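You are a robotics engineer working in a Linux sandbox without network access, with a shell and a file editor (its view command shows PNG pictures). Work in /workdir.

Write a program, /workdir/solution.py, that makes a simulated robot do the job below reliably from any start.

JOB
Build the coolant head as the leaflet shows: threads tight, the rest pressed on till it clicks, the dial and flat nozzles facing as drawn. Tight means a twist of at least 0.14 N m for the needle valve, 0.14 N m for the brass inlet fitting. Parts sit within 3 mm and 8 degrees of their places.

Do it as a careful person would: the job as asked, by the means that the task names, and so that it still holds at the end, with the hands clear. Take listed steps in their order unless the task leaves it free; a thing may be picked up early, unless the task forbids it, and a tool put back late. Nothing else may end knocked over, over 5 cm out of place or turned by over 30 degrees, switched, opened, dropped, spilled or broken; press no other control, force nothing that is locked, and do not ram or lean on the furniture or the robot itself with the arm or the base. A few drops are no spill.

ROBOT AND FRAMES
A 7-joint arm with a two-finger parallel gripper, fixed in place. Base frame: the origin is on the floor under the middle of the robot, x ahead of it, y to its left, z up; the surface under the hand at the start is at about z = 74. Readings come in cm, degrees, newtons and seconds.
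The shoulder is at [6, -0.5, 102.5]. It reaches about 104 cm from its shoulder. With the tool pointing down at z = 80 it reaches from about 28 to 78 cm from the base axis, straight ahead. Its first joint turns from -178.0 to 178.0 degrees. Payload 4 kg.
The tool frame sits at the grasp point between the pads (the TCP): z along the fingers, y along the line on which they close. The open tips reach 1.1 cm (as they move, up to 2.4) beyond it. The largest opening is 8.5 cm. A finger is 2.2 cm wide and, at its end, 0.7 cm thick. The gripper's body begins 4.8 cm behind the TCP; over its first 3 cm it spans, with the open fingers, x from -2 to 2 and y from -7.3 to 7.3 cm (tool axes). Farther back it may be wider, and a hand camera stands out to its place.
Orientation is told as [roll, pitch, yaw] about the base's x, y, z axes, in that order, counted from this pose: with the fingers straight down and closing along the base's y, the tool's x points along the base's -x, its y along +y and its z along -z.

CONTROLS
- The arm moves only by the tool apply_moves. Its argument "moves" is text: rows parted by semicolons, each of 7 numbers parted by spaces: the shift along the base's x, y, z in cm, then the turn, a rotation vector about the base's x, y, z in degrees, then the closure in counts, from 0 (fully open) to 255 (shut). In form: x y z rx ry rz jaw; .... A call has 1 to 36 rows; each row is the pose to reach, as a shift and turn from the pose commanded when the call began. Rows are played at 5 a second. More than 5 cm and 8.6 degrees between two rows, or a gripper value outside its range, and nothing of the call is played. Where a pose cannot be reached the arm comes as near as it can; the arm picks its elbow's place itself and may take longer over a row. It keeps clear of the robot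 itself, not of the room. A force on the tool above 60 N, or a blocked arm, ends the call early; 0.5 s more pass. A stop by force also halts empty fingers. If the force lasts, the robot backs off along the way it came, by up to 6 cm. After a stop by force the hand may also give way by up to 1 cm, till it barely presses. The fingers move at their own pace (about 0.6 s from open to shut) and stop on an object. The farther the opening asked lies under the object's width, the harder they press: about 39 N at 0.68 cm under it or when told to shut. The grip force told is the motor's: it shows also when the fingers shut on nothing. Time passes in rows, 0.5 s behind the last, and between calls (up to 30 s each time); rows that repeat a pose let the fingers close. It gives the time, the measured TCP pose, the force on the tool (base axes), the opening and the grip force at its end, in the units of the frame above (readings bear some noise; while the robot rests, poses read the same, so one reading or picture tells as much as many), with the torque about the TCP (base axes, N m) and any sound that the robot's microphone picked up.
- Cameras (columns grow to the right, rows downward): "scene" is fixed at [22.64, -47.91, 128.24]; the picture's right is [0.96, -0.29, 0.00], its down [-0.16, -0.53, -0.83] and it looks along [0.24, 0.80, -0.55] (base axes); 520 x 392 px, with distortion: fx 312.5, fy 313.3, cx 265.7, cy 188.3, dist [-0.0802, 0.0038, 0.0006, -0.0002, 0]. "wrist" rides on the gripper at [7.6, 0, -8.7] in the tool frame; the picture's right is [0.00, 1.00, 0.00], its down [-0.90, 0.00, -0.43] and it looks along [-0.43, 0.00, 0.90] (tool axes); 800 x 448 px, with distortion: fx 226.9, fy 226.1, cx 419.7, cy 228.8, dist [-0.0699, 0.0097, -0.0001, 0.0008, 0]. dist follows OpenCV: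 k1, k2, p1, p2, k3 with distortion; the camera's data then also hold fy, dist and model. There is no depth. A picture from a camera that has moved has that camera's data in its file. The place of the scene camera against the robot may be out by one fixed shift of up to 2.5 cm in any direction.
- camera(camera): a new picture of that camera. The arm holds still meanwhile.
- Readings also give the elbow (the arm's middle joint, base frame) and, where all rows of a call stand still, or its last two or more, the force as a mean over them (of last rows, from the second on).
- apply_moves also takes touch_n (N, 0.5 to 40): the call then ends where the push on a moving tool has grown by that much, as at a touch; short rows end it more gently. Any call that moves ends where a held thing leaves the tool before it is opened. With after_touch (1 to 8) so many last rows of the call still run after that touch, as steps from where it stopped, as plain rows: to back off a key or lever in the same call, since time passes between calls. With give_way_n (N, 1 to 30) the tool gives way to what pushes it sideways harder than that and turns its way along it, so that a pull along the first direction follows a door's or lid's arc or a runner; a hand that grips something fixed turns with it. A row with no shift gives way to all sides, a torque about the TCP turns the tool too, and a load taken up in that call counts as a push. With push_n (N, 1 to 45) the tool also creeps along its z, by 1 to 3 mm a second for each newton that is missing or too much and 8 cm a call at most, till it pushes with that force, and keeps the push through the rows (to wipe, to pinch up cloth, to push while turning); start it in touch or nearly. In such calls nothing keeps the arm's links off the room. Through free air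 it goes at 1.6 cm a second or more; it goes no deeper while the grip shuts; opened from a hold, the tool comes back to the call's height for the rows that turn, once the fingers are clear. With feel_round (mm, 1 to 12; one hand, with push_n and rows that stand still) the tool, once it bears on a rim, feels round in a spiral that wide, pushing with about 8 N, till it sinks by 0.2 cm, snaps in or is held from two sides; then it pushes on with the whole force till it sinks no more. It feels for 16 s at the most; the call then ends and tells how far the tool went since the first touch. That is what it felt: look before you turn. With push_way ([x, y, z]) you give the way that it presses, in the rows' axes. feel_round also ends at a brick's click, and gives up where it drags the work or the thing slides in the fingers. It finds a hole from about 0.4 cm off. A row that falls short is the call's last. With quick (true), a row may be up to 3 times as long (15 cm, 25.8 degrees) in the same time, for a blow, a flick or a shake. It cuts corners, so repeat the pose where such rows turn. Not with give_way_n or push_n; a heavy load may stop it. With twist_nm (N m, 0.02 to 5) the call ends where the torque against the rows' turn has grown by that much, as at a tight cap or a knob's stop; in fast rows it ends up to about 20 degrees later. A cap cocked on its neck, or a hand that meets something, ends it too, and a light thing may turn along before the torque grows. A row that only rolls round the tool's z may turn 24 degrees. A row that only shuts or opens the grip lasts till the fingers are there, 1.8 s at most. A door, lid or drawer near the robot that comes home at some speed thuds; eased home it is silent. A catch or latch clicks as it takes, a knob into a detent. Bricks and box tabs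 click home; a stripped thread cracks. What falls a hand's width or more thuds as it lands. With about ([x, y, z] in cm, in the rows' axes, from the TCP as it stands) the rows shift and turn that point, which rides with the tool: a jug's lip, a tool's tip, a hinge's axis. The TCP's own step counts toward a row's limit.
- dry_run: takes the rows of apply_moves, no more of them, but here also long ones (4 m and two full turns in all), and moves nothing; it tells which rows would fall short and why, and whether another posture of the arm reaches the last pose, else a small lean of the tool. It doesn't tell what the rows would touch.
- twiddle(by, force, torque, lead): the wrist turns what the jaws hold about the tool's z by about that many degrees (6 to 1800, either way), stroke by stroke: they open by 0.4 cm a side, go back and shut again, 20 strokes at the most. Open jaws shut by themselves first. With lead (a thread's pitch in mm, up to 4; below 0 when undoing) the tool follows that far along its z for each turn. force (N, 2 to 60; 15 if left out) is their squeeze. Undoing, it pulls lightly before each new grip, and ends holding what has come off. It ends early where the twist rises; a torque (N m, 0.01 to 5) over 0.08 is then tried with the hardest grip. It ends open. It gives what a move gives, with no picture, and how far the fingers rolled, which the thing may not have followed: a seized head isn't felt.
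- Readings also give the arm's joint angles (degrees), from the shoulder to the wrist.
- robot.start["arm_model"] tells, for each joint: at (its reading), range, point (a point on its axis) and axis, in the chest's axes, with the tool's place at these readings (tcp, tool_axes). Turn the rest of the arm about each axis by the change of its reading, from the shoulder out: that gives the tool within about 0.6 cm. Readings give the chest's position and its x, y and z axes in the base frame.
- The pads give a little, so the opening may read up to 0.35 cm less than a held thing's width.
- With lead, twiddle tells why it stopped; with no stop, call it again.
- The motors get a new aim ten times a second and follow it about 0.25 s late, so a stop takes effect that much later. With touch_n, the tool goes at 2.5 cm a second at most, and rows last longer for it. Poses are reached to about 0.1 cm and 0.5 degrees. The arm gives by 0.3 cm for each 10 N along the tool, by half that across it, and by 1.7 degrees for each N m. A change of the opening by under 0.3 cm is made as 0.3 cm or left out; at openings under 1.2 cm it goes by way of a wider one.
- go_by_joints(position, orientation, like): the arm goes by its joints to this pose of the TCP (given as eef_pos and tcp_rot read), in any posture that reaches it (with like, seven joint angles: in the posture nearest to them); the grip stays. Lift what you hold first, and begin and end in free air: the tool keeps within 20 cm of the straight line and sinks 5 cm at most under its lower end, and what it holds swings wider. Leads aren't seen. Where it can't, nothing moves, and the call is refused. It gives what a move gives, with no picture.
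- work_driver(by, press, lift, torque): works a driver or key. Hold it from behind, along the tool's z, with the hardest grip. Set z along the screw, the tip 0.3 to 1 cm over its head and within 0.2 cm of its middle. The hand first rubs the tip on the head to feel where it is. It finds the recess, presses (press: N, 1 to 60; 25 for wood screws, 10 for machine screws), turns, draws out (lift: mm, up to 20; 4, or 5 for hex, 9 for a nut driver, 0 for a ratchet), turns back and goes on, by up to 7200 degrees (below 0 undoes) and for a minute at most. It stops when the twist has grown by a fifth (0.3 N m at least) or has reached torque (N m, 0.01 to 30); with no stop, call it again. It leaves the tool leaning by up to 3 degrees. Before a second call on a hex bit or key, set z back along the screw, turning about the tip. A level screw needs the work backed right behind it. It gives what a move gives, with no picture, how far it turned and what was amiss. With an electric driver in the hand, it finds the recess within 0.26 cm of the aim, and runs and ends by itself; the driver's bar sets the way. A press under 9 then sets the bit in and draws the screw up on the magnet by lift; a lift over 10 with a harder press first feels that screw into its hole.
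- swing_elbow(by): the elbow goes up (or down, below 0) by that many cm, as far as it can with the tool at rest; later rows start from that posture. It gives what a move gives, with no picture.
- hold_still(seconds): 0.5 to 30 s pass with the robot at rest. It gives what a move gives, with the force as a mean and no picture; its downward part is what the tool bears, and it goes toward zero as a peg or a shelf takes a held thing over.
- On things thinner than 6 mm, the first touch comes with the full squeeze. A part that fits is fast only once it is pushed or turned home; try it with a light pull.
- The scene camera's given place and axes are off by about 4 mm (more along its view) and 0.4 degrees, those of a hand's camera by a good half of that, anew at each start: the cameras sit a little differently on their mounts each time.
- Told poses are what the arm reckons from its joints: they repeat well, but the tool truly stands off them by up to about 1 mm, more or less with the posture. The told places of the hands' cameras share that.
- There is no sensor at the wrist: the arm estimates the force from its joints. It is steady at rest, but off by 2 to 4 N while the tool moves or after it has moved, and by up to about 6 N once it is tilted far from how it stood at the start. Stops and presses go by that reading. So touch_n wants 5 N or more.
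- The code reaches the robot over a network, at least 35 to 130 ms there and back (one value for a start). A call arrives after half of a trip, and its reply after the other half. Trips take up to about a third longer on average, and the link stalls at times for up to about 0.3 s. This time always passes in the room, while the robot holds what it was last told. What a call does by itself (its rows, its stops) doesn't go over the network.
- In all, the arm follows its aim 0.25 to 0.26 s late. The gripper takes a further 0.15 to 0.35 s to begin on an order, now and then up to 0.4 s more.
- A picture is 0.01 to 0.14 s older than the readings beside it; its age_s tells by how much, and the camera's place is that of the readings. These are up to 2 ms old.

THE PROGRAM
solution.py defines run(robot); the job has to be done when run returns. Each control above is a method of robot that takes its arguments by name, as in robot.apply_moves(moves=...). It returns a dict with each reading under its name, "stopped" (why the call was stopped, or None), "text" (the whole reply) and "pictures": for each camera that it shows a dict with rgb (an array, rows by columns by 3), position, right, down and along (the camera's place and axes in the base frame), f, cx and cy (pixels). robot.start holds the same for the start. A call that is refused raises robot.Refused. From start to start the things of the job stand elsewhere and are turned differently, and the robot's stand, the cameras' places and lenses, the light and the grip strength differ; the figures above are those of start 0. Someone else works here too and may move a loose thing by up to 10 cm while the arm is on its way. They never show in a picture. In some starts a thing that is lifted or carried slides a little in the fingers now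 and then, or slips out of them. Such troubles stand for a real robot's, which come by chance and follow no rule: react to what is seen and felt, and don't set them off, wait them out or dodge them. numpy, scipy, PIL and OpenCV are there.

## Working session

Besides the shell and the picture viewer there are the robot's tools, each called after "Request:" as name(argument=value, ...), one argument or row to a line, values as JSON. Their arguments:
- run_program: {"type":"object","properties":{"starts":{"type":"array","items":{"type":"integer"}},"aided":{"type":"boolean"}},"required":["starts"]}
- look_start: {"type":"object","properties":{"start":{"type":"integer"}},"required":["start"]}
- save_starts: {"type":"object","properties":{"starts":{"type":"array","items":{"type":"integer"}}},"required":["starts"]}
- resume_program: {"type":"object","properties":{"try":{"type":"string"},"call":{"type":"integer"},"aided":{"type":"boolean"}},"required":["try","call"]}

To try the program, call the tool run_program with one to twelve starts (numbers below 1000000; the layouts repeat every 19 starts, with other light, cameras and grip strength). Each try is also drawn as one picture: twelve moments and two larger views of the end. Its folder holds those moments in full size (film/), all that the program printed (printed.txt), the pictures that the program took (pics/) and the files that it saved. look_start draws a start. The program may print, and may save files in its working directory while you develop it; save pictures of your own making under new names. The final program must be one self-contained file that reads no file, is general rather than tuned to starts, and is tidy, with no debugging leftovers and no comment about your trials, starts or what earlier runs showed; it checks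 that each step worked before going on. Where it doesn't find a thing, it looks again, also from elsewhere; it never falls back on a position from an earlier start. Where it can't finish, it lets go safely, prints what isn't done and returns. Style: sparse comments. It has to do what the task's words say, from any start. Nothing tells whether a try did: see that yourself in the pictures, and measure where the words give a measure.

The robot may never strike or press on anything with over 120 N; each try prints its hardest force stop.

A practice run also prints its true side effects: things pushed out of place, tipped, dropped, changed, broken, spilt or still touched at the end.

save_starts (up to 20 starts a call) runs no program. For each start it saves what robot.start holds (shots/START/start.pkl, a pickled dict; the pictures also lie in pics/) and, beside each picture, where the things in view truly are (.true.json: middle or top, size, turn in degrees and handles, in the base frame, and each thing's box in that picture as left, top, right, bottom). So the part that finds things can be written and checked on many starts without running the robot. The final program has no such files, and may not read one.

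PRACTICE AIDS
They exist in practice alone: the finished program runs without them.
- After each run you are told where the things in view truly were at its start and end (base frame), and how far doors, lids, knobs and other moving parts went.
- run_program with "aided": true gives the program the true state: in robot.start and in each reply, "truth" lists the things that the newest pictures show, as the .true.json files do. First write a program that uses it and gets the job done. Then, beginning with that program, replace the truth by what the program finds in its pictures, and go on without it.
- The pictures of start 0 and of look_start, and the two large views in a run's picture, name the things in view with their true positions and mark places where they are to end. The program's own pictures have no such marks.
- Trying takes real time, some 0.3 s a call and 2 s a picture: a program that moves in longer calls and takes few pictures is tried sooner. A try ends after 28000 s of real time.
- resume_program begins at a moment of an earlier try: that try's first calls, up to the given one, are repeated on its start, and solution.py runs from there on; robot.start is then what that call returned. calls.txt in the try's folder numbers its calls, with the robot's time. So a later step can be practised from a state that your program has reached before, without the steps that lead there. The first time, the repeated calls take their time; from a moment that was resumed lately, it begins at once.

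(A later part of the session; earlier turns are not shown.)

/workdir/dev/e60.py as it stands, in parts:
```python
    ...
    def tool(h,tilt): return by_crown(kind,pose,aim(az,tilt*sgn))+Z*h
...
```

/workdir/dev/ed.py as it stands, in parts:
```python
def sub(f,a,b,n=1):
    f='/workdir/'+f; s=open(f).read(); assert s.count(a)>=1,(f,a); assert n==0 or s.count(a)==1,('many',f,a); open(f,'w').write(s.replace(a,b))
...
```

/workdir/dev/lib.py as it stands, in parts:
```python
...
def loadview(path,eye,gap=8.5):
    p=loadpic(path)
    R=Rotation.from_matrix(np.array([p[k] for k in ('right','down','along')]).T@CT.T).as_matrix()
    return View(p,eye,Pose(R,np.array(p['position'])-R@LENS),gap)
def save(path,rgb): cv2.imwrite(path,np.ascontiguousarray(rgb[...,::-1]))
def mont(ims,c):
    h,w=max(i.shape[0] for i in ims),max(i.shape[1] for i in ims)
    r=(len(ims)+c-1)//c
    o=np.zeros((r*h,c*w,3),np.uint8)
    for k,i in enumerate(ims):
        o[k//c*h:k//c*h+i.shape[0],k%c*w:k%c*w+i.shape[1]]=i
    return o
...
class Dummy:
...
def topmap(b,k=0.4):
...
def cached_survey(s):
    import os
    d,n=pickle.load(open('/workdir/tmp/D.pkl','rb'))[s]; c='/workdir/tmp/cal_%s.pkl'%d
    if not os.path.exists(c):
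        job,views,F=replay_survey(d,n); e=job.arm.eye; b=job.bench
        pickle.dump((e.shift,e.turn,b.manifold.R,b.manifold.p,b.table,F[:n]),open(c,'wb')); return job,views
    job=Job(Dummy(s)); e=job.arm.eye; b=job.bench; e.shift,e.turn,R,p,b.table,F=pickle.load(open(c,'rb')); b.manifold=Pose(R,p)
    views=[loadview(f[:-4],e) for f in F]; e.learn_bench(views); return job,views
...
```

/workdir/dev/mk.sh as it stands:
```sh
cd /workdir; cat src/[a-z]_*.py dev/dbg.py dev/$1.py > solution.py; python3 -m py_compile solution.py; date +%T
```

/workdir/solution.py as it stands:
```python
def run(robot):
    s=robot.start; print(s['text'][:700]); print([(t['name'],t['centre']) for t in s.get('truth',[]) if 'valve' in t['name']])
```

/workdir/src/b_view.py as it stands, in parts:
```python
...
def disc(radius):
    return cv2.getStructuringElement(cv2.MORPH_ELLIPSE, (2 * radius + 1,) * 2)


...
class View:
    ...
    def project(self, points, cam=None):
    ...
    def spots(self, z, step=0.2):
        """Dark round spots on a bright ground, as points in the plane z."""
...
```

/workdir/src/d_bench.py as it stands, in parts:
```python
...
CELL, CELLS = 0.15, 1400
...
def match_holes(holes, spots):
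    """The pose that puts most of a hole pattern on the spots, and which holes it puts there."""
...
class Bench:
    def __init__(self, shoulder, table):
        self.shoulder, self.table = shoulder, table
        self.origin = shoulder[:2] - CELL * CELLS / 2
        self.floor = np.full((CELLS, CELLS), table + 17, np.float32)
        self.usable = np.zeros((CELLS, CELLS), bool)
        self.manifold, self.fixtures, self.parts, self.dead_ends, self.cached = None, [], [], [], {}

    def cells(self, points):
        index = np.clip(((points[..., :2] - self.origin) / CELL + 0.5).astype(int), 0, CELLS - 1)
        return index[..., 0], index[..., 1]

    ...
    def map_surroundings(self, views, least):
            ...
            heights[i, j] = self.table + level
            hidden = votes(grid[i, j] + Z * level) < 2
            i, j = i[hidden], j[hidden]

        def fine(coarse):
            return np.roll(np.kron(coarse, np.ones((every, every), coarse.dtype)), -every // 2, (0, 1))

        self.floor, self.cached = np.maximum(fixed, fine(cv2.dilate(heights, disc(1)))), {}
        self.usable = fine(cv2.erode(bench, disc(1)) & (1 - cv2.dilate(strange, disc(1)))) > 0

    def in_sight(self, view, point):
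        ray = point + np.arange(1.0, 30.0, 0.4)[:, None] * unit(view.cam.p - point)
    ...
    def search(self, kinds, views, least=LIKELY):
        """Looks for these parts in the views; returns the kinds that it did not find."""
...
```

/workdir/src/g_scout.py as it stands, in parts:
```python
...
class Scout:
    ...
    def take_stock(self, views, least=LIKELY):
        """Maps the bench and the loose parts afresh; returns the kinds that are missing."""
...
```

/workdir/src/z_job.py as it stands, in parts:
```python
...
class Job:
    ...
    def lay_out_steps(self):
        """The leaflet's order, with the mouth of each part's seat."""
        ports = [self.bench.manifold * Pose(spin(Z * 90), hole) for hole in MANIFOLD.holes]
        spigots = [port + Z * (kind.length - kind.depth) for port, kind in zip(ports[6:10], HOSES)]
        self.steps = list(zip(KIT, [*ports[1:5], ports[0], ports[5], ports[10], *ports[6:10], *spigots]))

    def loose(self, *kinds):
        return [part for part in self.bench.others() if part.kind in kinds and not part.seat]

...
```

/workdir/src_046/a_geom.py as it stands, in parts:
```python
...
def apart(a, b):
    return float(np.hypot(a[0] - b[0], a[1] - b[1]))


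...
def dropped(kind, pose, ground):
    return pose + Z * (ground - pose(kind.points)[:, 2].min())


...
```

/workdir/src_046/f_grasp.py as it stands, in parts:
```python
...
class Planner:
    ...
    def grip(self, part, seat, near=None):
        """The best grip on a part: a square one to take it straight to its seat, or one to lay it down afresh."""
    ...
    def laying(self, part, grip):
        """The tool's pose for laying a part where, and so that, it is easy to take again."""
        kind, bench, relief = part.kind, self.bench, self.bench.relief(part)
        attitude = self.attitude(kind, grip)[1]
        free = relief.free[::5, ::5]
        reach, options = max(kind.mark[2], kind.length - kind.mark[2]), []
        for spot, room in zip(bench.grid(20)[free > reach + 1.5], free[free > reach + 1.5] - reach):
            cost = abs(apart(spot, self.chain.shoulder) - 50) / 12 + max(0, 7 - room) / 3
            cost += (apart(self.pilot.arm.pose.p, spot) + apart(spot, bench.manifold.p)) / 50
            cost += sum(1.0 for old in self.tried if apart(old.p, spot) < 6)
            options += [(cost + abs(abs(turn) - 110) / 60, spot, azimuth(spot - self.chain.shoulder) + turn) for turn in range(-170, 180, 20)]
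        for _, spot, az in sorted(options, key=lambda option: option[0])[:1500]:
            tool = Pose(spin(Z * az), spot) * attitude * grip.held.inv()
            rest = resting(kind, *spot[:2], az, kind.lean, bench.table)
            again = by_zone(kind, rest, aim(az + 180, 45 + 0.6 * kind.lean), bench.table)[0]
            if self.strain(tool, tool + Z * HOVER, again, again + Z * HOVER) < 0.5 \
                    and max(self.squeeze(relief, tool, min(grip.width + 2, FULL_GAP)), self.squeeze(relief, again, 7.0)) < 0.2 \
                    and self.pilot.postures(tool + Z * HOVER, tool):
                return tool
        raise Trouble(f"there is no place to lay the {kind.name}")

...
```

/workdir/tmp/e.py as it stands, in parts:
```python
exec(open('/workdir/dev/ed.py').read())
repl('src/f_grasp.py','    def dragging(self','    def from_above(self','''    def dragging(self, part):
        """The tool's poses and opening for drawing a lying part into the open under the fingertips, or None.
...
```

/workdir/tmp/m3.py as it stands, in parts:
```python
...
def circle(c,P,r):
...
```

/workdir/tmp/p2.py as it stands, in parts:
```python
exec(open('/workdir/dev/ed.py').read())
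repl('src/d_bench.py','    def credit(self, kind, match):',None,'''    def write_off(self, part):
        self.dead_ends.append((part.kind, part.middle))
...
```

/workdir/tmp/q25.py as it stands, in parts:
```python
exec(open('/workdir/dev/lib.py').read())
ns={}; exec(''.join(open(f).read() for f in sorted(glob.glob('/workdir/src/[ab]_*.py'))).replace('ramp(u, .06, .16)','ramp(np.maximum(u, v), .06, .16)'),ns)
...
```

```bash
cd /workdir; cat > tmp/q26.py <<'E'
import glob,re,numpy as np
R=[];lay=[]
for d in sorted(glob.glob('/workdir/runs/0[34]*_start*/log.txt')):
    L=open(d).read().split('\n'); n=0
    for i,l in enumerate(L):
        if l.startswith('> take '): name=l[7:].split(' G(')[0].strip()
        if l.startswith('> lay_down'):
            m=next((re.search(r' p (\S+) (\S+) (\S+)',x) for x in L[i:i+30] if "'touch_n': 6" in x),None)
            if m: lay.append((float(m[1]),float(m[2])))
        if l.startswith('> find_again') and any(' gap 0.0' in x and 'apply' in x for x in L[max(0,i-12):i]) and not any(x.startswith('> drag') for x in L[max(0,i-25):i]):
            j=i-1
            while not (' gap ' in L[j] and '#' in L[j] and re.search(r' gap 0\.0',L[j])): j-=1
            while re.search(r' gap 0\.0',L[j-1]) or '#' not in L[j-1]: j-=1
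            m=re.search(r' p (\S+) (\S+) (\S+)',L[j]) or next(re.search(r' p (\S+) (\S+) (\S+)',x) for x in L[j:] if ' p ' in x and '#' in x); p=np.array(m.groups(),float)
            k=l[13:].split('  ')[0].strip(); f=next((re.search(r'mid \[ *(\S+) +(\S+) +(\S+?) *\]',x) for x in L[i:i+150] if '= refit' in x and k in x),None)
            q=np.array(f.groups(),float) if f else np.full(3,np.nan)
            R.append((d.split('/')[-2],k,p,q,np.hypot(*(p-q)[:2])))
for r in R[-60:]: print(r[0],r[1],r[2].round(),r[3].round(),'%.0f'%r[4])
lay=np.array(lay); print(len(lay),np.percentile(lay[:,0],[0,10,25,50,75,90,100]))
E
python3 tmp/q26.py | awk '{$1=$1};1'
```

```text
031_start58 flat nozzle [58. 25. 81.] [58. 24. 75.] 1
031_start58 flat nozzle [58. 24. 80.] [57. 24. 75.] 1
031_start61 needle valve [49. 35. 82.] [45. 36. 75.] 5
031_start61 inlet fitting [47. 31. 85.] [62. 23. 75.] 17
031_start61 pressure gauge [44. 28. 81.] [45. 36. 75.] 8
031_start62 stub hose [ 55. -21. 91.] [ 55. -18. 75.] 2
032_start53 flat nozzle [ 62. -35. 101.] [nan nan nan] nan
032_start53 fan nozzle [ 47. -12. 96.] [nan nan nan] nan
032_start53 round nozzle [45. -0. 96.] [nan nan nan] nan
032_start53 needle nozzle [61. -6. 96.] [nan nan nan] nan
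032_start53 stopper [54. 28. 96.] [nan nan nan] nan
032_start53 stub hose [24. 42. 96.] [nan nan nan] nan
032_start53 inlet fitting [56. 9. 96.] [nan nan nan] nan
032_start53 pressure gauge [33. 42. 96.] [nan nan nan] nan
032_start53 needle valve [50. 33. 96.] [nan nan nan] nan
032_start58 flat nozzle [ 65. -29. 101.] [nan nan nan] nan
032_start58 fan nozzle [50. 33. 96.] [nan nan nan] nan
032_start58 round nozzle [ 59. -16. 96.] [nan nan nan] nan
032_start58 needle nozzle [ 49. -20. 96.] [nan nan nan] nan
032_start58 stopper [60. 12. 96.] [nan nan nan] nan
032_start58 stub hose [31. 38. 96.] [nan nan nan] nan
032_start58 inlet fitting [57. 20. 96.] [nan nan nan] nan
032_start58 pressure gauge [34. 48. 96.] [nan nan nan] nan
032_start58 needle valve [47. 36. 96.] [nan nan nan] nan
033_start53 stub hose [24. 42. 96.] [nan nan nan] nan
033_start58 inlet fitting [57. 20. 96.] [nan nan nan] nan
035_start53 stub hose [24. 42. 96.] [nan nan nan] nan
035_start58 inlet fitting [57. 20. 96.] [nan nan nan] nan
040_start74 stopper [59. 31. 82.] [58. 36. 75.] 6
040_start74 needle nozzle [43. 22. 82.] [43. 16. 75.] 5
040_start79 inlet fitting [71. 18. 82.] [82. 14. 75.] 12
040_start80 needle valve [51. 28. 84.] [48. 19. 75.] 9
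042_start78 inlet fitting [46. 30. 81.] [51. 26. 75.] 6
042_start81 needle valve [48. 28. 82.] [45. 21. 75.] 8
042_start81 pressure gauge [49. 15. 84.] [41. 9. 75.] 10
042_start82 needle valve [34. 40. 81.] [33. 42. 75.] 2
042_start86 flat nozzle [ 47. 24. 105.] [nan nan nan] nan
043_start81 fan nozzle [ 37. -22. 81.] [ 37. -24. 75.] 2
044_start90 inlet fitting [41. 33. 81.] [40. 35. 75.] 2
044_start91 needle valve [48. 6. 84.] [49. 7. 79.] 2
044_start91 flat nozzle [ 44. -20. 83.] [ 39. -11. 75.] 10
044_start92 inlet fitting [68. 2. 81.] [69. 0. 75.] 1
044_start94 flat nozzle [68. 18. 86.] [68. 12. 75.] 6
045_start100 needle valve [46. 33. 82.] [53. 53. 75.] 21
045_start100 fan nozzle [ 42. -22. 81.] [ 40. -22. 75.] 2
045_start101 inlet fitting [44. 51. 83.] [37. 57. 75.] 10
045_start97 needle valve [45. 24. 81.] [44. 30. 75.] 6
046_start104 stopper [ 69. -11. 82.] [ 81. -11. 75.] 12
046_start104 flat nozzle [ 45. -24. 86.] [ 49. -31. 75.] 8
047_start116 needle valve [50. 33. 82.] [52. 38. 75.] 6
047_start116 round nozzle [ 46. -10. 84.] [46. -4. 75.] 6
049_start124 needle valve [45. 24. 81.] [46. 24. 75.] 2
392 [16.84 31.158 35.7075 40.41 46.7525 52.809 65.94 ]
```

```bash
cd /workdir; python3 - <<'E'
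exec(open('/workdir/dev/ed.py').read())
sub('src/d_bench.py','''        self.usable = np.zeros((CELLS, CELLS), bool)
''','''        self.usable, self.inland = np.zeros((CELLS, CELLS), bool), np.zeros((CELLS, CELLS), np.float32)
''')
sub('src/d_bench.py','''        self.usable = fine(cv2.erode(bench, disc(1)) & (1 - cv2.dilate(strange, disc(1)))) > 0
''','''        self.usable = fine(cv2.erode(bench, disc(1)) & (1 - cv2.dilate(strange, disc(1)))) > 0
        self.inland = fine(np.float32(ndimage.distance_transform_edt(bench) * step))
''')
sub('src/f_grasp.py','''"""The tool's pose for laying a part where, and so that, it is easy to take again."""''','''"""The tool's pose for laying a part well away from the bench's edge, and so that it is easy to take again."""''')
sub('src/f_grasp.py','''max(0, 7 - room) / 3
''','''max(0, 7 - room) / 3 + max(0, 22 - bench.inland[bench.cells(spot)]) / 5
''')
E
cat > tmp/q27.py <<'E'
exec(open('/workdir/dev/lib.py').read())
out=[];ims=[]
for s in range(76+int(sys.argv[1]),95,2):
    try: job,views=cached_survey(s)
    except Exception: continue
    b=job.bench; job.scout.take_stock(views); job.lay_out_steps(); keep=b.inland.copy(); row=[]; im=topmap(b,1.0)
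    for kind in (VALVE,STOPPER,HOSES[0],NOZZLES[2]):
        part=job.loose(kind)[0]; g=job.planner.grip(part,None)
        if not g: continue
        job.arm.pose=g.tool
        for old in (1,0):
            b.inland=keep*0+99 if old else keep; t=time.time()
            try: tool=job.planner.laying(part,g)
            except Trouble: row.append('NONE'); continue
            pose=dropped(kind,tool*g.held,b.table); dt=time.time()-t; p0=part.pose; pr=part.propped; part.pose=pose; part.propped=False
            g2=job.planner.grip(part,job.steps[KIT.index(kind)][1]); part.pose=p0; part.propped=pr
            row.append('%s e%.0f d%.0f r%.1f%s %.0fs%s'%(kind.name[:4]*old,keep[b.cells(pose.p)],apart(pose.p,g.tool.p),g2.risk if g2 else 9,'' if g2 and g2.square else '!',dt,' ->' if old else ' |'))
            i,j=b.cells(pose.p); cv2.circle(im,(1349-int(j),1399-int(i)),12,(255,0,0) if old else (0,160,0),-1)
    print(s,*row,flush=True); ims.append(cv2.resize(im,None,fx=.3,fy=.3,interpolation=cv2.INTER_AREA))
save('/workdir/tmp/a%s.png'%sys.argv[1],mont(ims,4))
E
export OMP_NUM_THREADS=1 OPENBLAS_NUM_THREADS=1; (timeout 560 python3 tmp/q27.py 0 & timeout 560 python3 tmp/q27.py 1; wait)
```

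```text
76 need e11 d36 r0.0 0s ->  e20 d30 r0.0 0s | stop e13 d41 r0.0 0s ->  e35 d17 r0.0 0s | stub e32 d5 r0.0 0s ->  e32 d5 r0.0 0s | flat e16 d19 r0.0 0s ->  e23 d3 r0.0 0s |
77 need e13 d37 r0.0 0s ->  e16 d33 r0.0 0s | stop e22 d1 r0.0 0s ->  e22 d1 r0.0 0s | stub e12 d51 r0.0 0s ->  e28 d33 r0.0 0s | flat e16 d30 r0.0 0s ->  e22 d20 r0.0 0s |
78 need e20 d9 r0.0 0s ->  e20 d9 r0.0 0s | stop e26 d37 r0.0 0s ->  e26 d37 r0.0 0s | stub e32 d17 r0.0 0s ->  e32 d17 r0.0 0s | flat e29 d29 r0.0 0s ->  e29 d29 r0.0 0s |
79 need e25 d29 r0.0 0s ->  e25 d29 r0.0 0s | stop e16 d33 r0.0 0s ->  e27 d62 r0.0 0s | stub e26 d9 r0.0 0s ->  e26 d9 r0.0 0s | flat e20 d10 r0.0 0s ->  e23 d18 r0.0 0s |
80 need e19 d7 r0.0 0s ->  e25 d2 r0.0 0s | stop e12 d33 r0.0 0s ->  e23 d46 r0.0 0s | stub e23 d1 r0.0 0s ->  e26 d4 r0.0 0s | flat e12 d50 r0.0 0s ->  e23 d27 r0.0 0s |
81 need e11 d24 r0.0 0s ->  e31 d40 r0.0 0s | stop e12 d27 r0.0 0s ->  e21 d16 r0.0 0s | stub e32 d20 r0.0 0s ->  e32 d20 r0.0 0s | flat e29 d18 r0.0 0s ->  e29 d18 r0.0 0s |
82 need e13 d27 r0.0 0s ->  e24 d18 r0.0 0s | stop e14 d15 r0.0 0s ->  e22 d19 r0.0 0s | stub e12 d39 r0.0 0s ->  e28 d33 r0.0 0s | flat e14 d16 r0.0 0s ->  e22 d9 r0.0 0s |
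83 need e17 d12 r0.0 0s ->  e20 d15 r0.0 0s | stop e23 d28 r0.0 0s ->  e23 d28 r0.0 0s | stub e15 d24 r0.0 0s ->  e37 d12 r0.0 0s | flat e18 d22 r0.0 0s ->  e23 d17 r0.0 0s |
84 need e13 d20 r0.0 0s ->  e19 d19 r0.0 0s | stop e17 d30 r0.0 0s ->  e20 d29 r0.0 0s | stub e12 d47 r0.0 0s ->  e18 d47 r0.0 0s | flat e27 d5 r0.0 0s ->  e27 d5 r0.0 0s |
85 need e14 d18 r0.0 0s ->  e21 d5 r0.0 0s | stop e23 d29 r0.0 0s ->  e23 d29 r0.0 0s | stub e20 d47 r0.0 0s ->  e23 d45 r0.0 0s | flat e11 d23 r0.0 0s ->  e23 d12 r0.0 0s |
86 need e17 d25 r0.0 0s ->  e24 d17 r0.0 0s | stop e11 d46 r0.0 0s ->  e18 d47 r0.0 0s | stub e17 d11 r0.0 0s ->  e17 d4 r0.0 0s | flat e17 d52 r0.0 0s ->  e27 d23 r0.0 0s |
87 need e19 d34 r0.0 0s ->  e34 d35 r0.0 0s | stop e15 d9 r0.0 0s ->  e23 d26 r0.0 0s | stub e22 d33 r0.0 0s ->  e25 d26 r0.0 0s | flat e19 d15 r0.0 0s ->  e32 d30 r0.0 0s |
88 need e13 d14 r0.0 0s ->  e16 d12 r0.0 0s | stop e14 d24 r0.0 0s ->  e22 d24 r0.0 0s | stub e12 d27 r0.0 0s ->  e15 d26 r0.0 0s | flat e14 d49 r0.0 0s ->  e34 d3 r0.0 0s |
89 need e13 d14 r0.0 0s ->  e22 d5 r0.0 0s | stop e14 d33 r0.0 0s ->  e22 d18 r0.0 0s | stub e23 d17 r0.0 0s ->  e23 d17 r0.0 0s | flat e21 d21 r0.0 0s ->  e27 d15 r0.0 0s |
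90 need e10 d51 r0.0 0s ->  e26 d52 r0.0 0s | stop e28 d27 r0.0 0s ->  e28 d27 r0.0 0s | stub e23 d39 r0.0 0s ->  e23 d40 r0.0 0s | flat e28 d9 r0.0 0s ->  e28 d9 r0.0 0s |
91 need e9 d46 r0.0 0s ->  e24 d30 r0.0 0s | stop e14 d7 r0.0 0s ->  e22 d15 r0.0 0s | stub e17 d35 r0.0 0s ->  e17 d35 r0.0 0s | flat e21 d7 r0.0 0s ->  e24 d6 r0.0 0s |
92 need e19 d29 r0.0 0s ->  e19 d29 r0.0 0s | stop e21 d14 r0.0 0s ->  e23 d12 r0.0 0s | stub e25 d17 r0.0 0s ->  e28 d18 r0.0 0s | flat e19 d26 r0.0 0s ->  e24 d30 r0.0 0s |
93 need e16 d37 r0.0 0s ->  e24 d27 r0.0 0s | stop e22 d20 r0.0 0s ->  e22 d20 r0.0 0s | stub e15 d43 r0.0 0s ->  e15 d43 r0.0 0s | flat e32 d7 r0.0 0s ->  e32 d7 r0.0 0s |
94 need e16 d33 r0.0 0s ->  e24 d22 r0.0 0s | stop e22 d20 r0.0 0s ->  e22 d20 r0.0 0s | stub e17 d4 r0.0 0s ->  e17 d7 r0.0 0s | flat e17 d41 r0.0 0s ->  e22 d35 r0.0 0s |
```

View /workdir/tmp/a0.png

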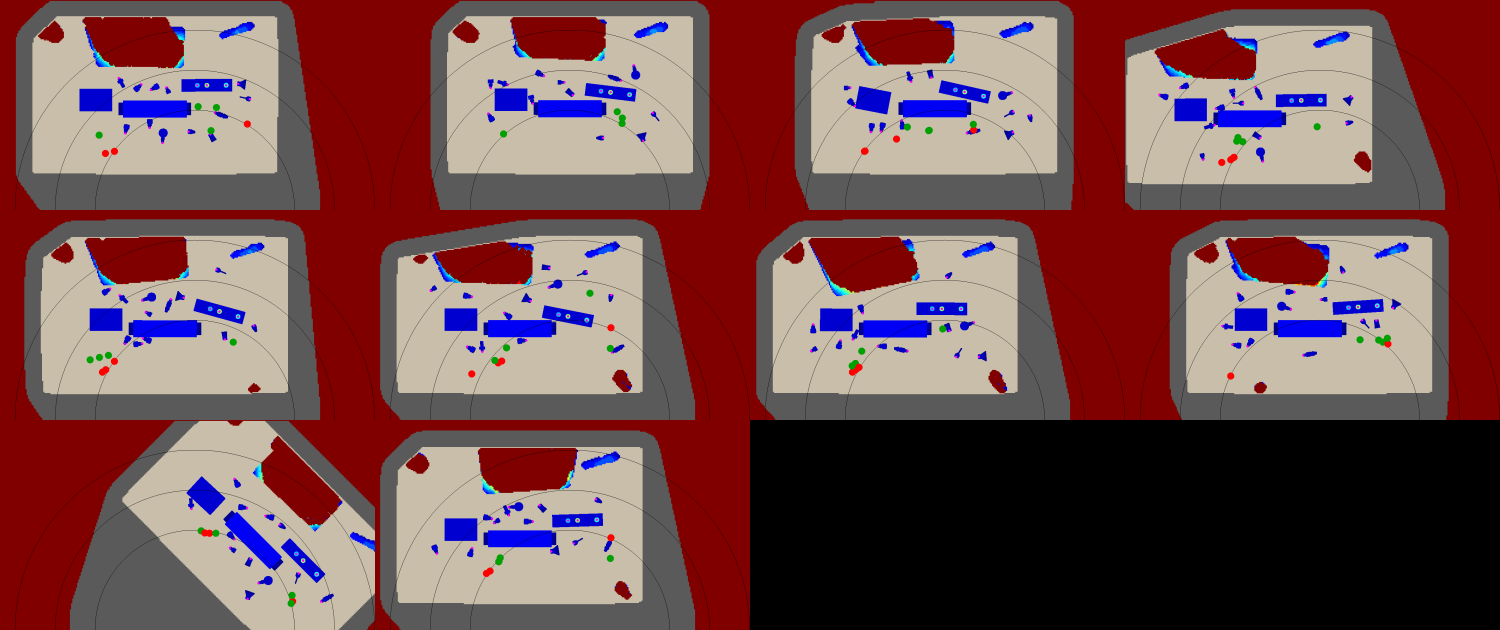

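```bash
cd /workdir; sh dev/mk.sh j1
```

```text
05:57:43
```

Request:
run_program(
  starts=[126,127,128,129,130,131,132,133],
)

```text
start 126: the program ran to its end; ended at 1590 s after 666 calls; force stops 0; side effects: none; picture: runs/051_start126/film.png
truly, at the start (base frame, cm): needle valve middle [43.8, 52.9, 75.1], turned 24.0 degrees; needle valve middle [42.8, 31.6, 75.1], turned 128.0 degrees; needle valve middle [51.7, 66.1, 75.1], turned 42.0 degrees; needle valve middle [61.1, 41.9, 75.1], turned 159.0 degrees; brass inlet fitting middle [48.5, 45.1, 75.2], turned -27.0 degrees; black stopper middle [41.1, 65.8, 75.0], turned 121.0 degrees; pressure gauge middle [53.5, -11.1, 75.1], turned -159.0 degrees; stub coolant hose middle [41.1, 22.2, 75.0], turned 78.0 degrees; short coolant hose middle [61.6, 6.2, 79.6], turned -90.0 degrees; medium coolant hose middle [61.6, -8.2, 81.1], turned -90.0 degrees; long coolant hose middle [61.6, 1.4, 82.5], turned -90.0 degrees; needle nozzle middle [39.7, -7.0, 74.7], turned -32.0 degrees; round nozzle middle [78.4, -2.0, 74.9], turned -48.0 degrees; flat nozzle middle [52.2, -1.5, 74.8], turned 112.0 degrees; fan nozzle middle [37.7, -18.6, 74.8], turned 5.0 degrees; hose block middle [61.6, 1.4, 75.2], turned -90.0 degrees
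truly, at the end (base frame, cm): needle valve middle [49.2, 33.1, 78.3], turned -137.0 degrees; needle valve middle [49.2, 27.7, 78.3], turned -94.0 degrees; needle valve middle [49.2, 22.3, 78.3], turned -108.0 degrees; needle valve middle [49.2, 16.9, 78.3], turned -127.0 degrees; brass inlet fitting middle [51.5, 38.5, 78.8], turned -135.0 degrees; black stopper middle [49.2, 11.5, 77.4], turned -106.0 degrees; pressure gauge middle [53.8, 11.5, 79.4], turned -90.0 degrees; stub coolant hose middle [53.8, 33.1, 79.2], turned 16.0 degrees; short coolant hose middle [53.8, 27.7, 80.7], turned 15.0 degrees; medium coolant hose middle [53.8, 22.3, 82.1], turned -60.0 degrees; long coolant hose middle [53.8, 16.9, 83.6], turned 180.0 degrees; needle nozzle middle [53.7, 33.1, 84.3], turned 170.0 degrees; round nozzle middle [53.8, 27.7, 86.3], turned -132.0 degrees; flat nozzle middle [53.8, 22.3, 89.4], turned 90.0 degrees; fan nozzle middle [53.8, 16.9, 92.3], turned 90.0 degrees; hose block middle [61.6, 1.4, 75.2], turned -90.0 degrees
the coolant head is built

start 127: the program ran to its end; ended at 1775 s after 758 calls; force stops 0; side effects: none; picture: runs/051_start127/film.png
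truly, at the start (base frame, cm): needle valve middle [42.7, 35.2, 75.1], turned 118.0 degrees; needle valve middle [63.9, 58.6, 75.1], turned 122.0 degrees; needle valve middle [45.9, 47.9, 75.1], turned 93.0 degrees; needle valve middle [46.9, 56.9, 75.1], turned 135.0 degrees; brass inlet fitting middle [55.5, 54.2, 75.2], turned -147.0 degrees; black stopper middle [56.9, 21.9, 75.0], turned -178.0 degrees; pressure gauge middle [63.6, 15.7, 75.1], turned 2.0 degrees; stub coolant hose middle [66.0, -34.6, 75.0], turned 50.0 degrees; short coolant hose middle [62.9, -2.6, 79.6], turned -96.0 degrees; medium coolant hose middle [61.3, -17.0, 81.1], turned -96.0 degrees; long coolant hose middle [62.3, -7.4, 82.5], turned -96.0 degrees; needle nozzle middle [38.5, -11.1, 74.7], turned 128.0 degrees; round nozzle middle [79.2, -15.9, 74.9], turned -17.0 degrees; flat nozzle middle [51.5, -4.6, 74.8], turned 71.0 degrees; fan nozzle middle [72.8, -6.6, 74.8], turned -7.0 degrees; hose block middle [62.3, -7.4, 75.2], turned -96.0 degrees
truly, at the end (base frame, cm): needle valve middle [49.2, 12.3, 78.3], turned -117.0 degrees; needle valve middle [49.2, 6.9, 78.3], turned -178.0 degrees; needle valve middle [49.2, 17.7, 78.3], turned -105.0 degrees; needle valve middle [49.2, 23.1, 78.3], turned -168.0 degrees; brass inlet fitting middle [51.5, 28.5, 78.8], turned -135.0 degrees; black stopper middle [49.2, 1.5, 77.4], turned 140.0 degrees; pressure gauge middle [53.8, 1.5, 79.4], turned -90.0 degrees; stub coolant hose middle [53.8, 23.1, 79.2], turned -42.0 degrees; short coolant hose middle [53.8, 17.7, 80.7], turned 1.0 degrees; medium coolant hose middle [53.8, 12.3, 82.1], turned -81.0 degrees; long coolant hose middle [53.8, 6.9, 83.6], turned -82.0 degrees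; needle nozzle middle [53.8, 23.1, 84.3], turned 155.0 degrees; round nozzle middle [53.8, 17.7, 86.3], turned 166.0 degrees; flat nozzle middle [53.8, 12.3, 89.4], turned 90.0 degrees; fan nozzle middle [53.8, 6.9, 92.3], turned 90.0 degrees; hose block middle [62.3, -7.4, 75.2], turned -96.0 degrees
trying again: on the way, the held thing left the tool; the commanded pose is now the measured one
trying again: the fingers missed the stub hose
trying again: the stub hose is not where it was
the coolant head is built

start 128: the program ran to its end; ended at 109 s after 60 calls; force stops 0; side effects: none; picture: runs/051_start128/film.png
truly, at the start (base frame, cm): needle valve middle [43.2, 41.8, 75.1], turned 119.0 degrees; needle valve middle [69.9, 14.7, 75.1], turned -54.0 degrees; needle valve middle [44.4, 35.0, 75.1], turned 146.0 degrees; needle valve middle [67.5, 40.1, 75.1], turned 70.0 degrees; brass inlet fitting middle [52.5, 46.3, 75.2], turned -95.0 degrees; black stopper middle [66.2, -1.9, 75.0], turned 93.0 degrees; pressure gauge middle [62.3, 17.7, 75.1], turned 165.0 degrees; stub coolant hose middle [38.8, 4.9, 75.0], turned -81.0 degrees; short coolant hose middle [62.1, -14.6, 79.6], turned -86.0 degrees; medium coolant hose middle [63.0, -29.0, 81.1], turned -86.0 degrees; long coolant hose middle [62.4, -19.4, 82.5], turned -86.0 degrees; needle nozzle middle [53.8, -22.8, 74.7], turned -137.0 degrees; round nozzle middle [81.1, -11.1, 74.9], turned 22.0 degrees; flat nozzle middle [53.9, -28.4, 74.8], turned -81.0 degrees; fan nozzle middle [63.4, -37.4, 74.8], turned 58.0 degrees; valve block middle [56.0, 34.5, 75.2], turned -90.0 degrees
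truly, at the end (base frame, cm): needle valve middle [43.2, 41.8, 75.1], turned 119.0 degrees; needle valve middle [69.9, 14.7, 75.1], turned -54.0 degrees; needle valve middle [44.4, 35.0, 75.1], turned 146.0 degrees; needle valve middle [67.5, 40.1, 75.1], turned 70.0 degrees; brass inlet fitting middle [52.5, 46.3, 75.2], turned -95.0 degrees; black stopper middle [66.2, -1.9, 75.0], turned 93.0 degrees; pressure gauge middle [62.3, 17.7, 75.1], turned 165.0 degrees; stub coolant hose middle [38.8, 4.9, 75.0], turned -81.0 degrees; short coolant hose middle [62.1, -14.6, 79.6], turned -86.0 degrees; medium coolant hose middle [63.0, -29.0, 81.1], turned -86.0 degrees; long coolant hose middle [62.4, -19.4, 82.5], turned -86.0 degrees; needle nozzle middle [53.8, -22.8, 74.7], turned -137.0 degrees; round nozzle middle [81.1, -11.1, 74.9], turned 22.0 degrees; flat nozzle middle [53.9, -28.4, 74.8], turned -81.0 degrees; fan nozzle middle [63.4, -37.4, 74.8], turned 58.0 degrees
giving up: the manifold is nowhere to be seen
not done: needle valve, needle valve, needle valve, needle valve, inlet fitting, stopper, pressure gauge, stub hose, short hose, medium hose, long hose, needle nozzle, round nozzle, flat nozzle, fan nozzle

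start 129: the program ran to its end; ended at 1612 s after 675 calls; force stops 0; side effects: none; picture: runs/051_start129/film.png
truly, at the start (base frame, cm): needle valve middle [54.1, 57.9, 75.1], turned 64.0 degrees; needle valve middle [69.2, 32.8, 75.1], turned 85.0 degrees; needle valve middle [49.7, 34.0, 75.3], turned -96.0 degrees; needle valve middle [63.5, 46.5, 75.1], turned 124.0 degrees; brass inlet fitting middle [41.4, 35.7, 75.2], turned -138.0 degrees; black stopper middle [33.7, 36.7, 75.0], turned 60.0 degrees; pressure gauge middle [64.4, 28.1, 75.1], turned -4.0 degrees; stub coolant hose middle [57.3, -1.4, 75.0], turned -102.0 degrees; short coolant hose middle [62.0, -5.2, 79.6], turned -90.0 degrees; medium coolant hose middle [62.0, -19.6, 81.1], turned -90.0 degrees; long coolant hose middle [62.0, -10.0, 82.5], turned -90.0 degrees; needle nozzle middle [60.3, 19.2, 74.7], turned -42.0 degrees; round nozzle middle [71.6, -19.8, 74.9], turned -46.0 degrees; flat nozzle middle [43.7, -22.2, 74.8], turned 142.0 degrees; fan nozzle middle [44.3, -11.0, 74.8], turned -32.0 degrees; hose block middle [62.0, -10.0, 75.2], turned -90.0 degrees
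truly, at the end (base frame, cm): needle valve middle [49.2, 23.1, 78.3], turned 176.0 degrees; needle valve middle [49.2, 17.7, 78.3], turned -114.0 degrees; needle valve middle [49.2, 6.9, 78.3], turned -175.0 degrees; needle valve middle [49.2, 12.3, 78.3], turned -115.0 degrees; brass inlet fitting middle [51.5, 28.5, 78.8], turned 153.0 degrees; black stopper middle [49.2, 1.5, 77.4], turned -96.0 degrees; pressure gauge middle [53.8, 1.5, 79.4], turned -90.0 degrees; stub coolant hose middle [53.8, 23.1, 79.2], turned 143.0 degrees; short coolant hose middle [53.8, 17.7, 80.7], turned 1.0 degrees; medium coolant hose middle [53.8, 12.3, 82.1], turned 103.0 degrees; long coolant hose middle [53.8, 6.9, 83.6], turned -76.0 degrees; needle nozzle middle [53.8, 23.1, 84.3], turned 148.0 degrees; round nozzle middle [53.7, 17.7, 86.3], turned 128.0 degrees; flat nozzle middle [53.8, 12.3, 89.4], turned 89.0 degrees; fan nozzle middle [53.7, 6.9, 92.3], turned 90.0 degrees; hose block middle [62.0, -10.0, 75.2], turned -90.0 degrees
the coolant head is built

start 130: the program ran to its end; ended at 1720 s after 732 calls; force stops 0; side effects: none; picture: runs/051_start130/film.png
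truly, at the start (base frame, cm): needle valve middle [79.5, -20.9, 75.1], turned -12.0 degrees; needle valve middle [67.1, -24.2, 75.1], turned -137.0 degrees; needle valve middle [62.4, -37.3, 75.1], turned 115.0 degrees; needle valve middle [52.7, -18.5, 75.1], turned -179.0 degrees; brass inlet fitting middle [69.0, 1.9, 75.2], turned 4.0 degrees; black stopper middle [46.1, -18.9, 75.0], turned 55.0 degrees; pressure gauge middle [30.2, -35.3, 75.1], turned 17.0 degrees; stub coolant hose middle [21.8, -66.3, 75.0], turned -61.0 degrees; short coolant hose middle [43.7, -51.0, 79.6], turned -135.0 degrees; medium coolant hose middle [33.5, -61.2, 81.1], turned -135.0 degrees; long coolant hose middle [40.3, -54.4, 82.5], turned -135.0 degrees; needle nozzle middle [31.6, -51.1, 74.7], turned 162.0 degrees; round nozzle middle [57.6, -43.8, 74.9], turned -125.0 degrees; flat nozzle middle [39.9, -27.2, 74.8], turned -116.0 degrees; fan nozzle middle [23.1, -27.0, 74.8], turned 71.0 degrees
truly, at the end (base frame, cm): needle valve middle [54.7, -22.0, 78.3], turned 140.0 degrees; needle valve middle [47.0, -29.6, 78.3], turned -160.0 degrees; needle valve middle [50.8, -25.8, 78.3], turned -166.0 degrees; needle valve middle [43.2, -33.4, 78.3], turned -165.0 degrees; brass inlet fitting middle [60.1, -19.8, 78.8], turned 165.0 degrees; black stopper middle [39.4, -37.3, 77.4], turned 179.0 degrees; pressure gauge middle [42.6, -40.5, 79.4], turned -135.0 degrees; stub coolant hose middle [57.9, -25.2, 79.2], turned 99.0 degrees; short coolant hose middle [54.1, -29.1, 80.7], turned -15.0 degrees; medium coolant hose middle [50.3, -32.9, 82.1], turned 14.0 degrees; long coolant hose middle [46.5, -36.7, 83.6], turned 0.0 degrees; needle nozzle middle [57.9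, -25.1, 84.3], turned 134.0 degrees; round nozzle middle [54.1, -29.0, 86.3], turned 106.0 degrees; flat nozzle middle [50.3, -32.9, 89.4], turned 45.0 degrees; fan nozzle middle [46.5, -36.7, 92.4], turned 45.0 degrees; hose block middle [40.3, -54.4, 75.2], turned -135.0 degrees
the coolant head is built

start 131: the program ran to its end; ended at 2205 s after 940 calls; force stops 0; side effects: none; picture: runs/051_start131/film.png
truly, at the start (base frame, cm): needle valve middle [66.9, 36.0, 75.1], turned -169.0 degrees; needle valve middle [61.8, 66.3, 75.1], turned 108.0 degrees; needle valve middle [67.3, 27.7, 75.1], turned 86.0 degrees; needle valve middle [65.2, 44.6, 75.1], turned 141.0 degrees; brass inlet fitting middle [44.3, 60.4, 75.2], turned -53.0 degrees; black stopper middle [60.9, 32.8, 75.0], turned 11.0 degrees; pressure gauge middle [77.6, 6.3, 75.1], turned -8.0 degrees; stub coolant hose middle [66.5, 18.2, 75.0], turned -17.0 degrees; short coolant hose middle [61.4, 11.2, 79.6], turned -83.0 degrees; medium coolant hose middle [63.2, -3.1, 81.1], turned -83.0 degrees; long coolant hose middle [62.0, 6.4, 82.5], turned -83.0 degrees; needle nozzle middle [42.9, 9.5, 74.7], turned -171.0 degrees; round nozzle middle [44.6, 2.6, 74.9], turned 139.0 degrees; flat nozzle middle [45.0, -6.2, 74.8], turned 33.0 degrees; fan nozzle middle [51.0, -17.4, 74.8], turned 147.0 degrees; hose block middle [62.0, 6.4, 75.2], turned -83.0 degrees
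truly, at the end (base frame, cm): needle valve middle [49.2, 33.1, 78.3], turned -133.0 degrees; needle valve middle [49.2, 16.9, 78.3], turned 58.0 degrees; needle valve middle [49.2, 22.3, 78.3], turned -116.0 degrees; needle valve middle [49.2, 27.7, 78.3], turned -129.0 degrees; brass inlet fitting middle [51.5, 38.5, 78.8], turned -135.0 degrees; black stopper middle [49.2, 11.5, 77.4], turned -77.0 degrees; pressure gauge middle [53.8, 11.5, 79.4], turned -90.0 degrees; stub coolant hose middle [53.8, 33.1, 79.2], turned -25.0 degrees; short coolant hose middle [53.8, 27.7, 80.7], turned 21.0 degrees; medium coolant hose middle [53.8, 22.3, 82.1], turned 127.0 degrees; long coolant hose middle [53.8, 16.9, 83.6], turned 111.0 degrees; needle nozzle middle [53.8, 33.1, 84.3], turned -15.0 degrees; round nozzle middle [53.8, 27.7, 86.3], turned -180.0 degrees; flat nozzle middle [53.8, 22.3, 89.4], turned 90.0 degrees; fan nozzle middle [53.8, 16.9, 92.3], turned 90.0 degrees; hose block middle [62.0, 6.4, 75.2], turned -83.0 degrees
trying again: the needle valve slipped out
trying again: the needle valve did not go into its seat
trying again: on the way, the held thing left the tool; the commanded pose is now the measured one
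the coolant head is built

start 132: the program ran to its end; ended at 1608 s after 657 calls; force stops 0; side effects: none; picture: runs/051_start132/film.png
truly, at the start (base frame, cm): needle valve middle [44.8, 49.5, 75.1], turned 22.0 degrees; needle valve middle [61.9, 40.9, 75.1], turned -142.0 degrees; needle valve middle [60.1, 20.6, 75.1], turned -51.0 degrees; needle valve middle [46.0, 67.2, 75.1], turned 162.0 degrees; brass inlet fitting middle [65.5, 31.6, 75.2], turned 25.0 degrees; black stopper middle [60.3, 36.6, 75.0], turned -151.0 degrees; pressure gauge middle [67.5, 27.1, 75.1], turned 0.0 degrees; stub coolant hose middle [48.2, -19.2, 75.0], turned 153.0 degrees; short coolant hose middle [60.6, 0.6, 79.6], turned -88.0 degrees; medium coolant hose middle [61.1, -13.8, 81.1], turned -88.0 degrees; long coolant hose middle [60.7, -4.2, 82.5], turned -88.0 degrees; needle nozzle middle [50.4, -4.2, 74.7], turned -59.0 degrees; round nozzle middle [70.5, -14.4, 74.9], turned -119.0 degrees; flat nozzle middle [66.9, 14.0, 74.8], turned -46.0 degrees; fan nozzle middle [45.4, 7.6, 74.8], turned 10.0 degrees; hose block middle [60.7, -4.2, 75.2], turned -88.0 degrees
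truly, at the end (base frame, cm): needle valve middle [49.2, 33.1, 78.3], turned -123.0 degrees; needle valve middle [49.2, 22.3, 78.3], turned -131.0 degrees; needle valve middle [49.2, 27.7, 78.3], turned -107.0 degrees; needle valve middle [49.2, 16.9, 78.3], turned -115.0 degrees; brass inlet fitting middle [51.5, 38.5, 78.8], turned -130.0 degrees; black stopper middle [49.2, 11.5, 77.4], turned -28.0 degrees; pressure gauge middle [53.8, 11.5, 79.4], turned -90.0 degrees; stub coolant hose middle [53.8, 33.1, 79.2], turned -62.0 degrees; short coolant hose middle [53.8, 27.7, 80.7], turned 17.0 degrees; medium coolant hose middle [53.8, 22.3, 82.1], turned -58.0 degrees; long coolant hose middle [53.8, 16.9, 83.6], turned -74.0 degrees; needle nozzle middle [53.8, 33.1, 84.3], turned -154.0 degrees; round nozzle middle [53.8, 27.7, 86.3], turned -173.0 degrees; flat nozzle middle [53.8, 22.3, 89.4], turned 90.0 degrees; fan nozzle middle [53.8, 16.9, 92.3], turned 90.0 degrees; hose block middle [60.8, -4.2, 75.2], turned -88.0 degrees
the coolant head is built

start 133: the program ran to its end; ended at 1761 s after 726 calls; force stops 0; side effects: none; picture: runs/051_start133/film.png
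truly, at the start (base frame, cm): needle valve middle [46.4, 34.4, 75.1], turned -153.0 degrees; needle valve middle [49.1, 22.6, 75.1], turned -143.0 degrees; needle valve middle [67.4, 28.3, 75.1], turned -86.0 degrees; needle valve middle [67.1, 20.2, 75.1], turned 118.0 degrees; brass inlet fitting middle [69.7, 36.9, 75.2], turned -151.0 degrees; black stopper middle [65.8, 13.6, 75.0], turned 24.0 degrees; pressure gauge middle [43.0, 16.0, 75.1], turned 87.0 degrees; stub coolant hose middle [53.4, -13.3, 75.0], turned -111.0 degrees; short coolant hose middle [68.3, -1.5, 79.6], turned -90.0 degrees; medium coolant hose middle [68.4, -15.9, 81.1], turned -90.0 degrees; long coolant hose middle [68.4, -6.3, 82.5], turned -90.0 degrees; needle nozzle middle [62.0, -25.0, 74.7], turned 77.0 degrees; round nozzle middle [45.1, 1.6, 74.9], turned -97.0 degrees; flat nozzle middle [42.3, -8.6, 74.8], turned -61.0 degrees; fan nozzle middle [68.9, -23.3, 74.8], turned -7.0 degrees; hose block middle [68.4, -6.3, 75.2], turned -90.0 degrees
truly, at the end (base frame, cm): needle valve middle [54.2, 28.1, 78.3], turned -107.0 degrees; needle valve middle [54.2, 11.9, 78.3], turned -106.0 degrees; needle valve middle [54.2, 22.7, 78.3], turned -146.0 degrees; needle valve middle [54.2, 17.3, 78.3], turned -135.0 degrees; brass inlet fitting middle [56.5, 33.5, 78.8], turned -135.0 degrees; black stopper middle [54.2, 6.5, 77.4], turned -87.0 degrees; pressure gauge middle [58.8, 6.5, 79.4], turned -90.0 degrees; stub coolant hose middle [58.8, 28.1, 79.2], turned -168.0 degrees; short coolant hose middle [58.8, 22.7, 80.7], turned 15.0 degrees; medium coolant hose middle [58.8, 17.3, 82.1], turned -86.0 degrees; long coolant hose middle [58.8, 11.9, 83.6], turned 104.0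 degrees; needle nozzle middle [58.8, 28.1, 84.3], turned -171.0 degrees; round nozzle middle [58.8, 22.7, 86.3], turned 170.0 degrees; flat nozzle middle [58.8, 17.3, 89.4], turned 90.0 degrees; fan nozzle middle [58.8, 11.9, 92.3], turned 90.0 degrees; hose block middle [68.4, -6.3, 75.2], turned -90.0 degrees
trying again: the medium hose has shifted in the fingers
trying again: the medium hose is not where it was
the coolant head is built
```

```bash
cd /workdir; cat > tmp/q28.py <<'E'
exec(open('/workdir/dev/lib.py').read())
job=Job(Dummy(128)); b=job.bench
F=sorted(glob.glob('/workdir/runs/051_start128/pics/*_wrist.png'))[1:]; V=[loadview(f[:-4],job.arm.eye) for f in F]; ims=[]
for k,v in enumerate(V):
    sp=v.spots(b.table+MANIFOLD.height); pose,hits=match_holes(MANIFOLD.holes,sp); print(k,len(sp),hits.astype(int),pose and pose.p)
    im=v.rgb.copy()
    for u in v.project(sp): cv2.circle(im,tuple(int(x) for x in u),7,(0,255,0),1)
    ims.append(im)
save('/workdir/tmp/a.png',mont([ims[k] for k in (0,1,8,9)],2))
E
python3 tmp/q28.py
```

```text
0 22 [1 1 1 1 0 0 1 1 1 1 1] [51.74  5.01 77.42]
1 26 [0 1 0 1 1 1 1 1 1 1 1] [51.7   4.61 77.42]
2 21 [1 1 1 0 0 0 1 1 1 1 0] [51.44  5.55 77.42]
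3 11 [0 1 1 1 1 0 0 1 0 0 0] [51.35 -1.26 77.42]
4 8 [1 0 0 0 0 0 1 0 1 1 1] [53.79 26.95 77.42]
5 9 [0 1 0 0 1 0 0 0 0 0 0] [ 65.22 -13.6   77.42]
6 2 [0 0 0 0 0 0 0 0 0 0 0] None
7 1 [0 0 0 0 0 0 0 0 0 0 0] None
8 21 [1 1 1 1 1 0 1 1 1 0 0] [52.07  4.99 77.42]
9 17 [0 1 1 1 0 0 1 1 1 0 0] [51.92 -0.82 77.42]
10 11 [0 0 1 1 1 0 0 0 0 0 0] [55.52 37.42 77.42]
11 4 [0 1 0 0 0 0 0 0 0 1 0] [ 70.25 -17.28  77.42]
12 7 [0 0 1 1 1 0 0 0 0 0 0] [54.44 38.47 77.42]
13 6 [1 0 0 0 1 0 0 0 0 0 0] [ 73.95 -25.65  77.42]
14 0 [0 0 0 0 0 0 0 0 0 0 0] None
15 0 [0 0 0 0 0 0 0 0 0 0 0] None
```

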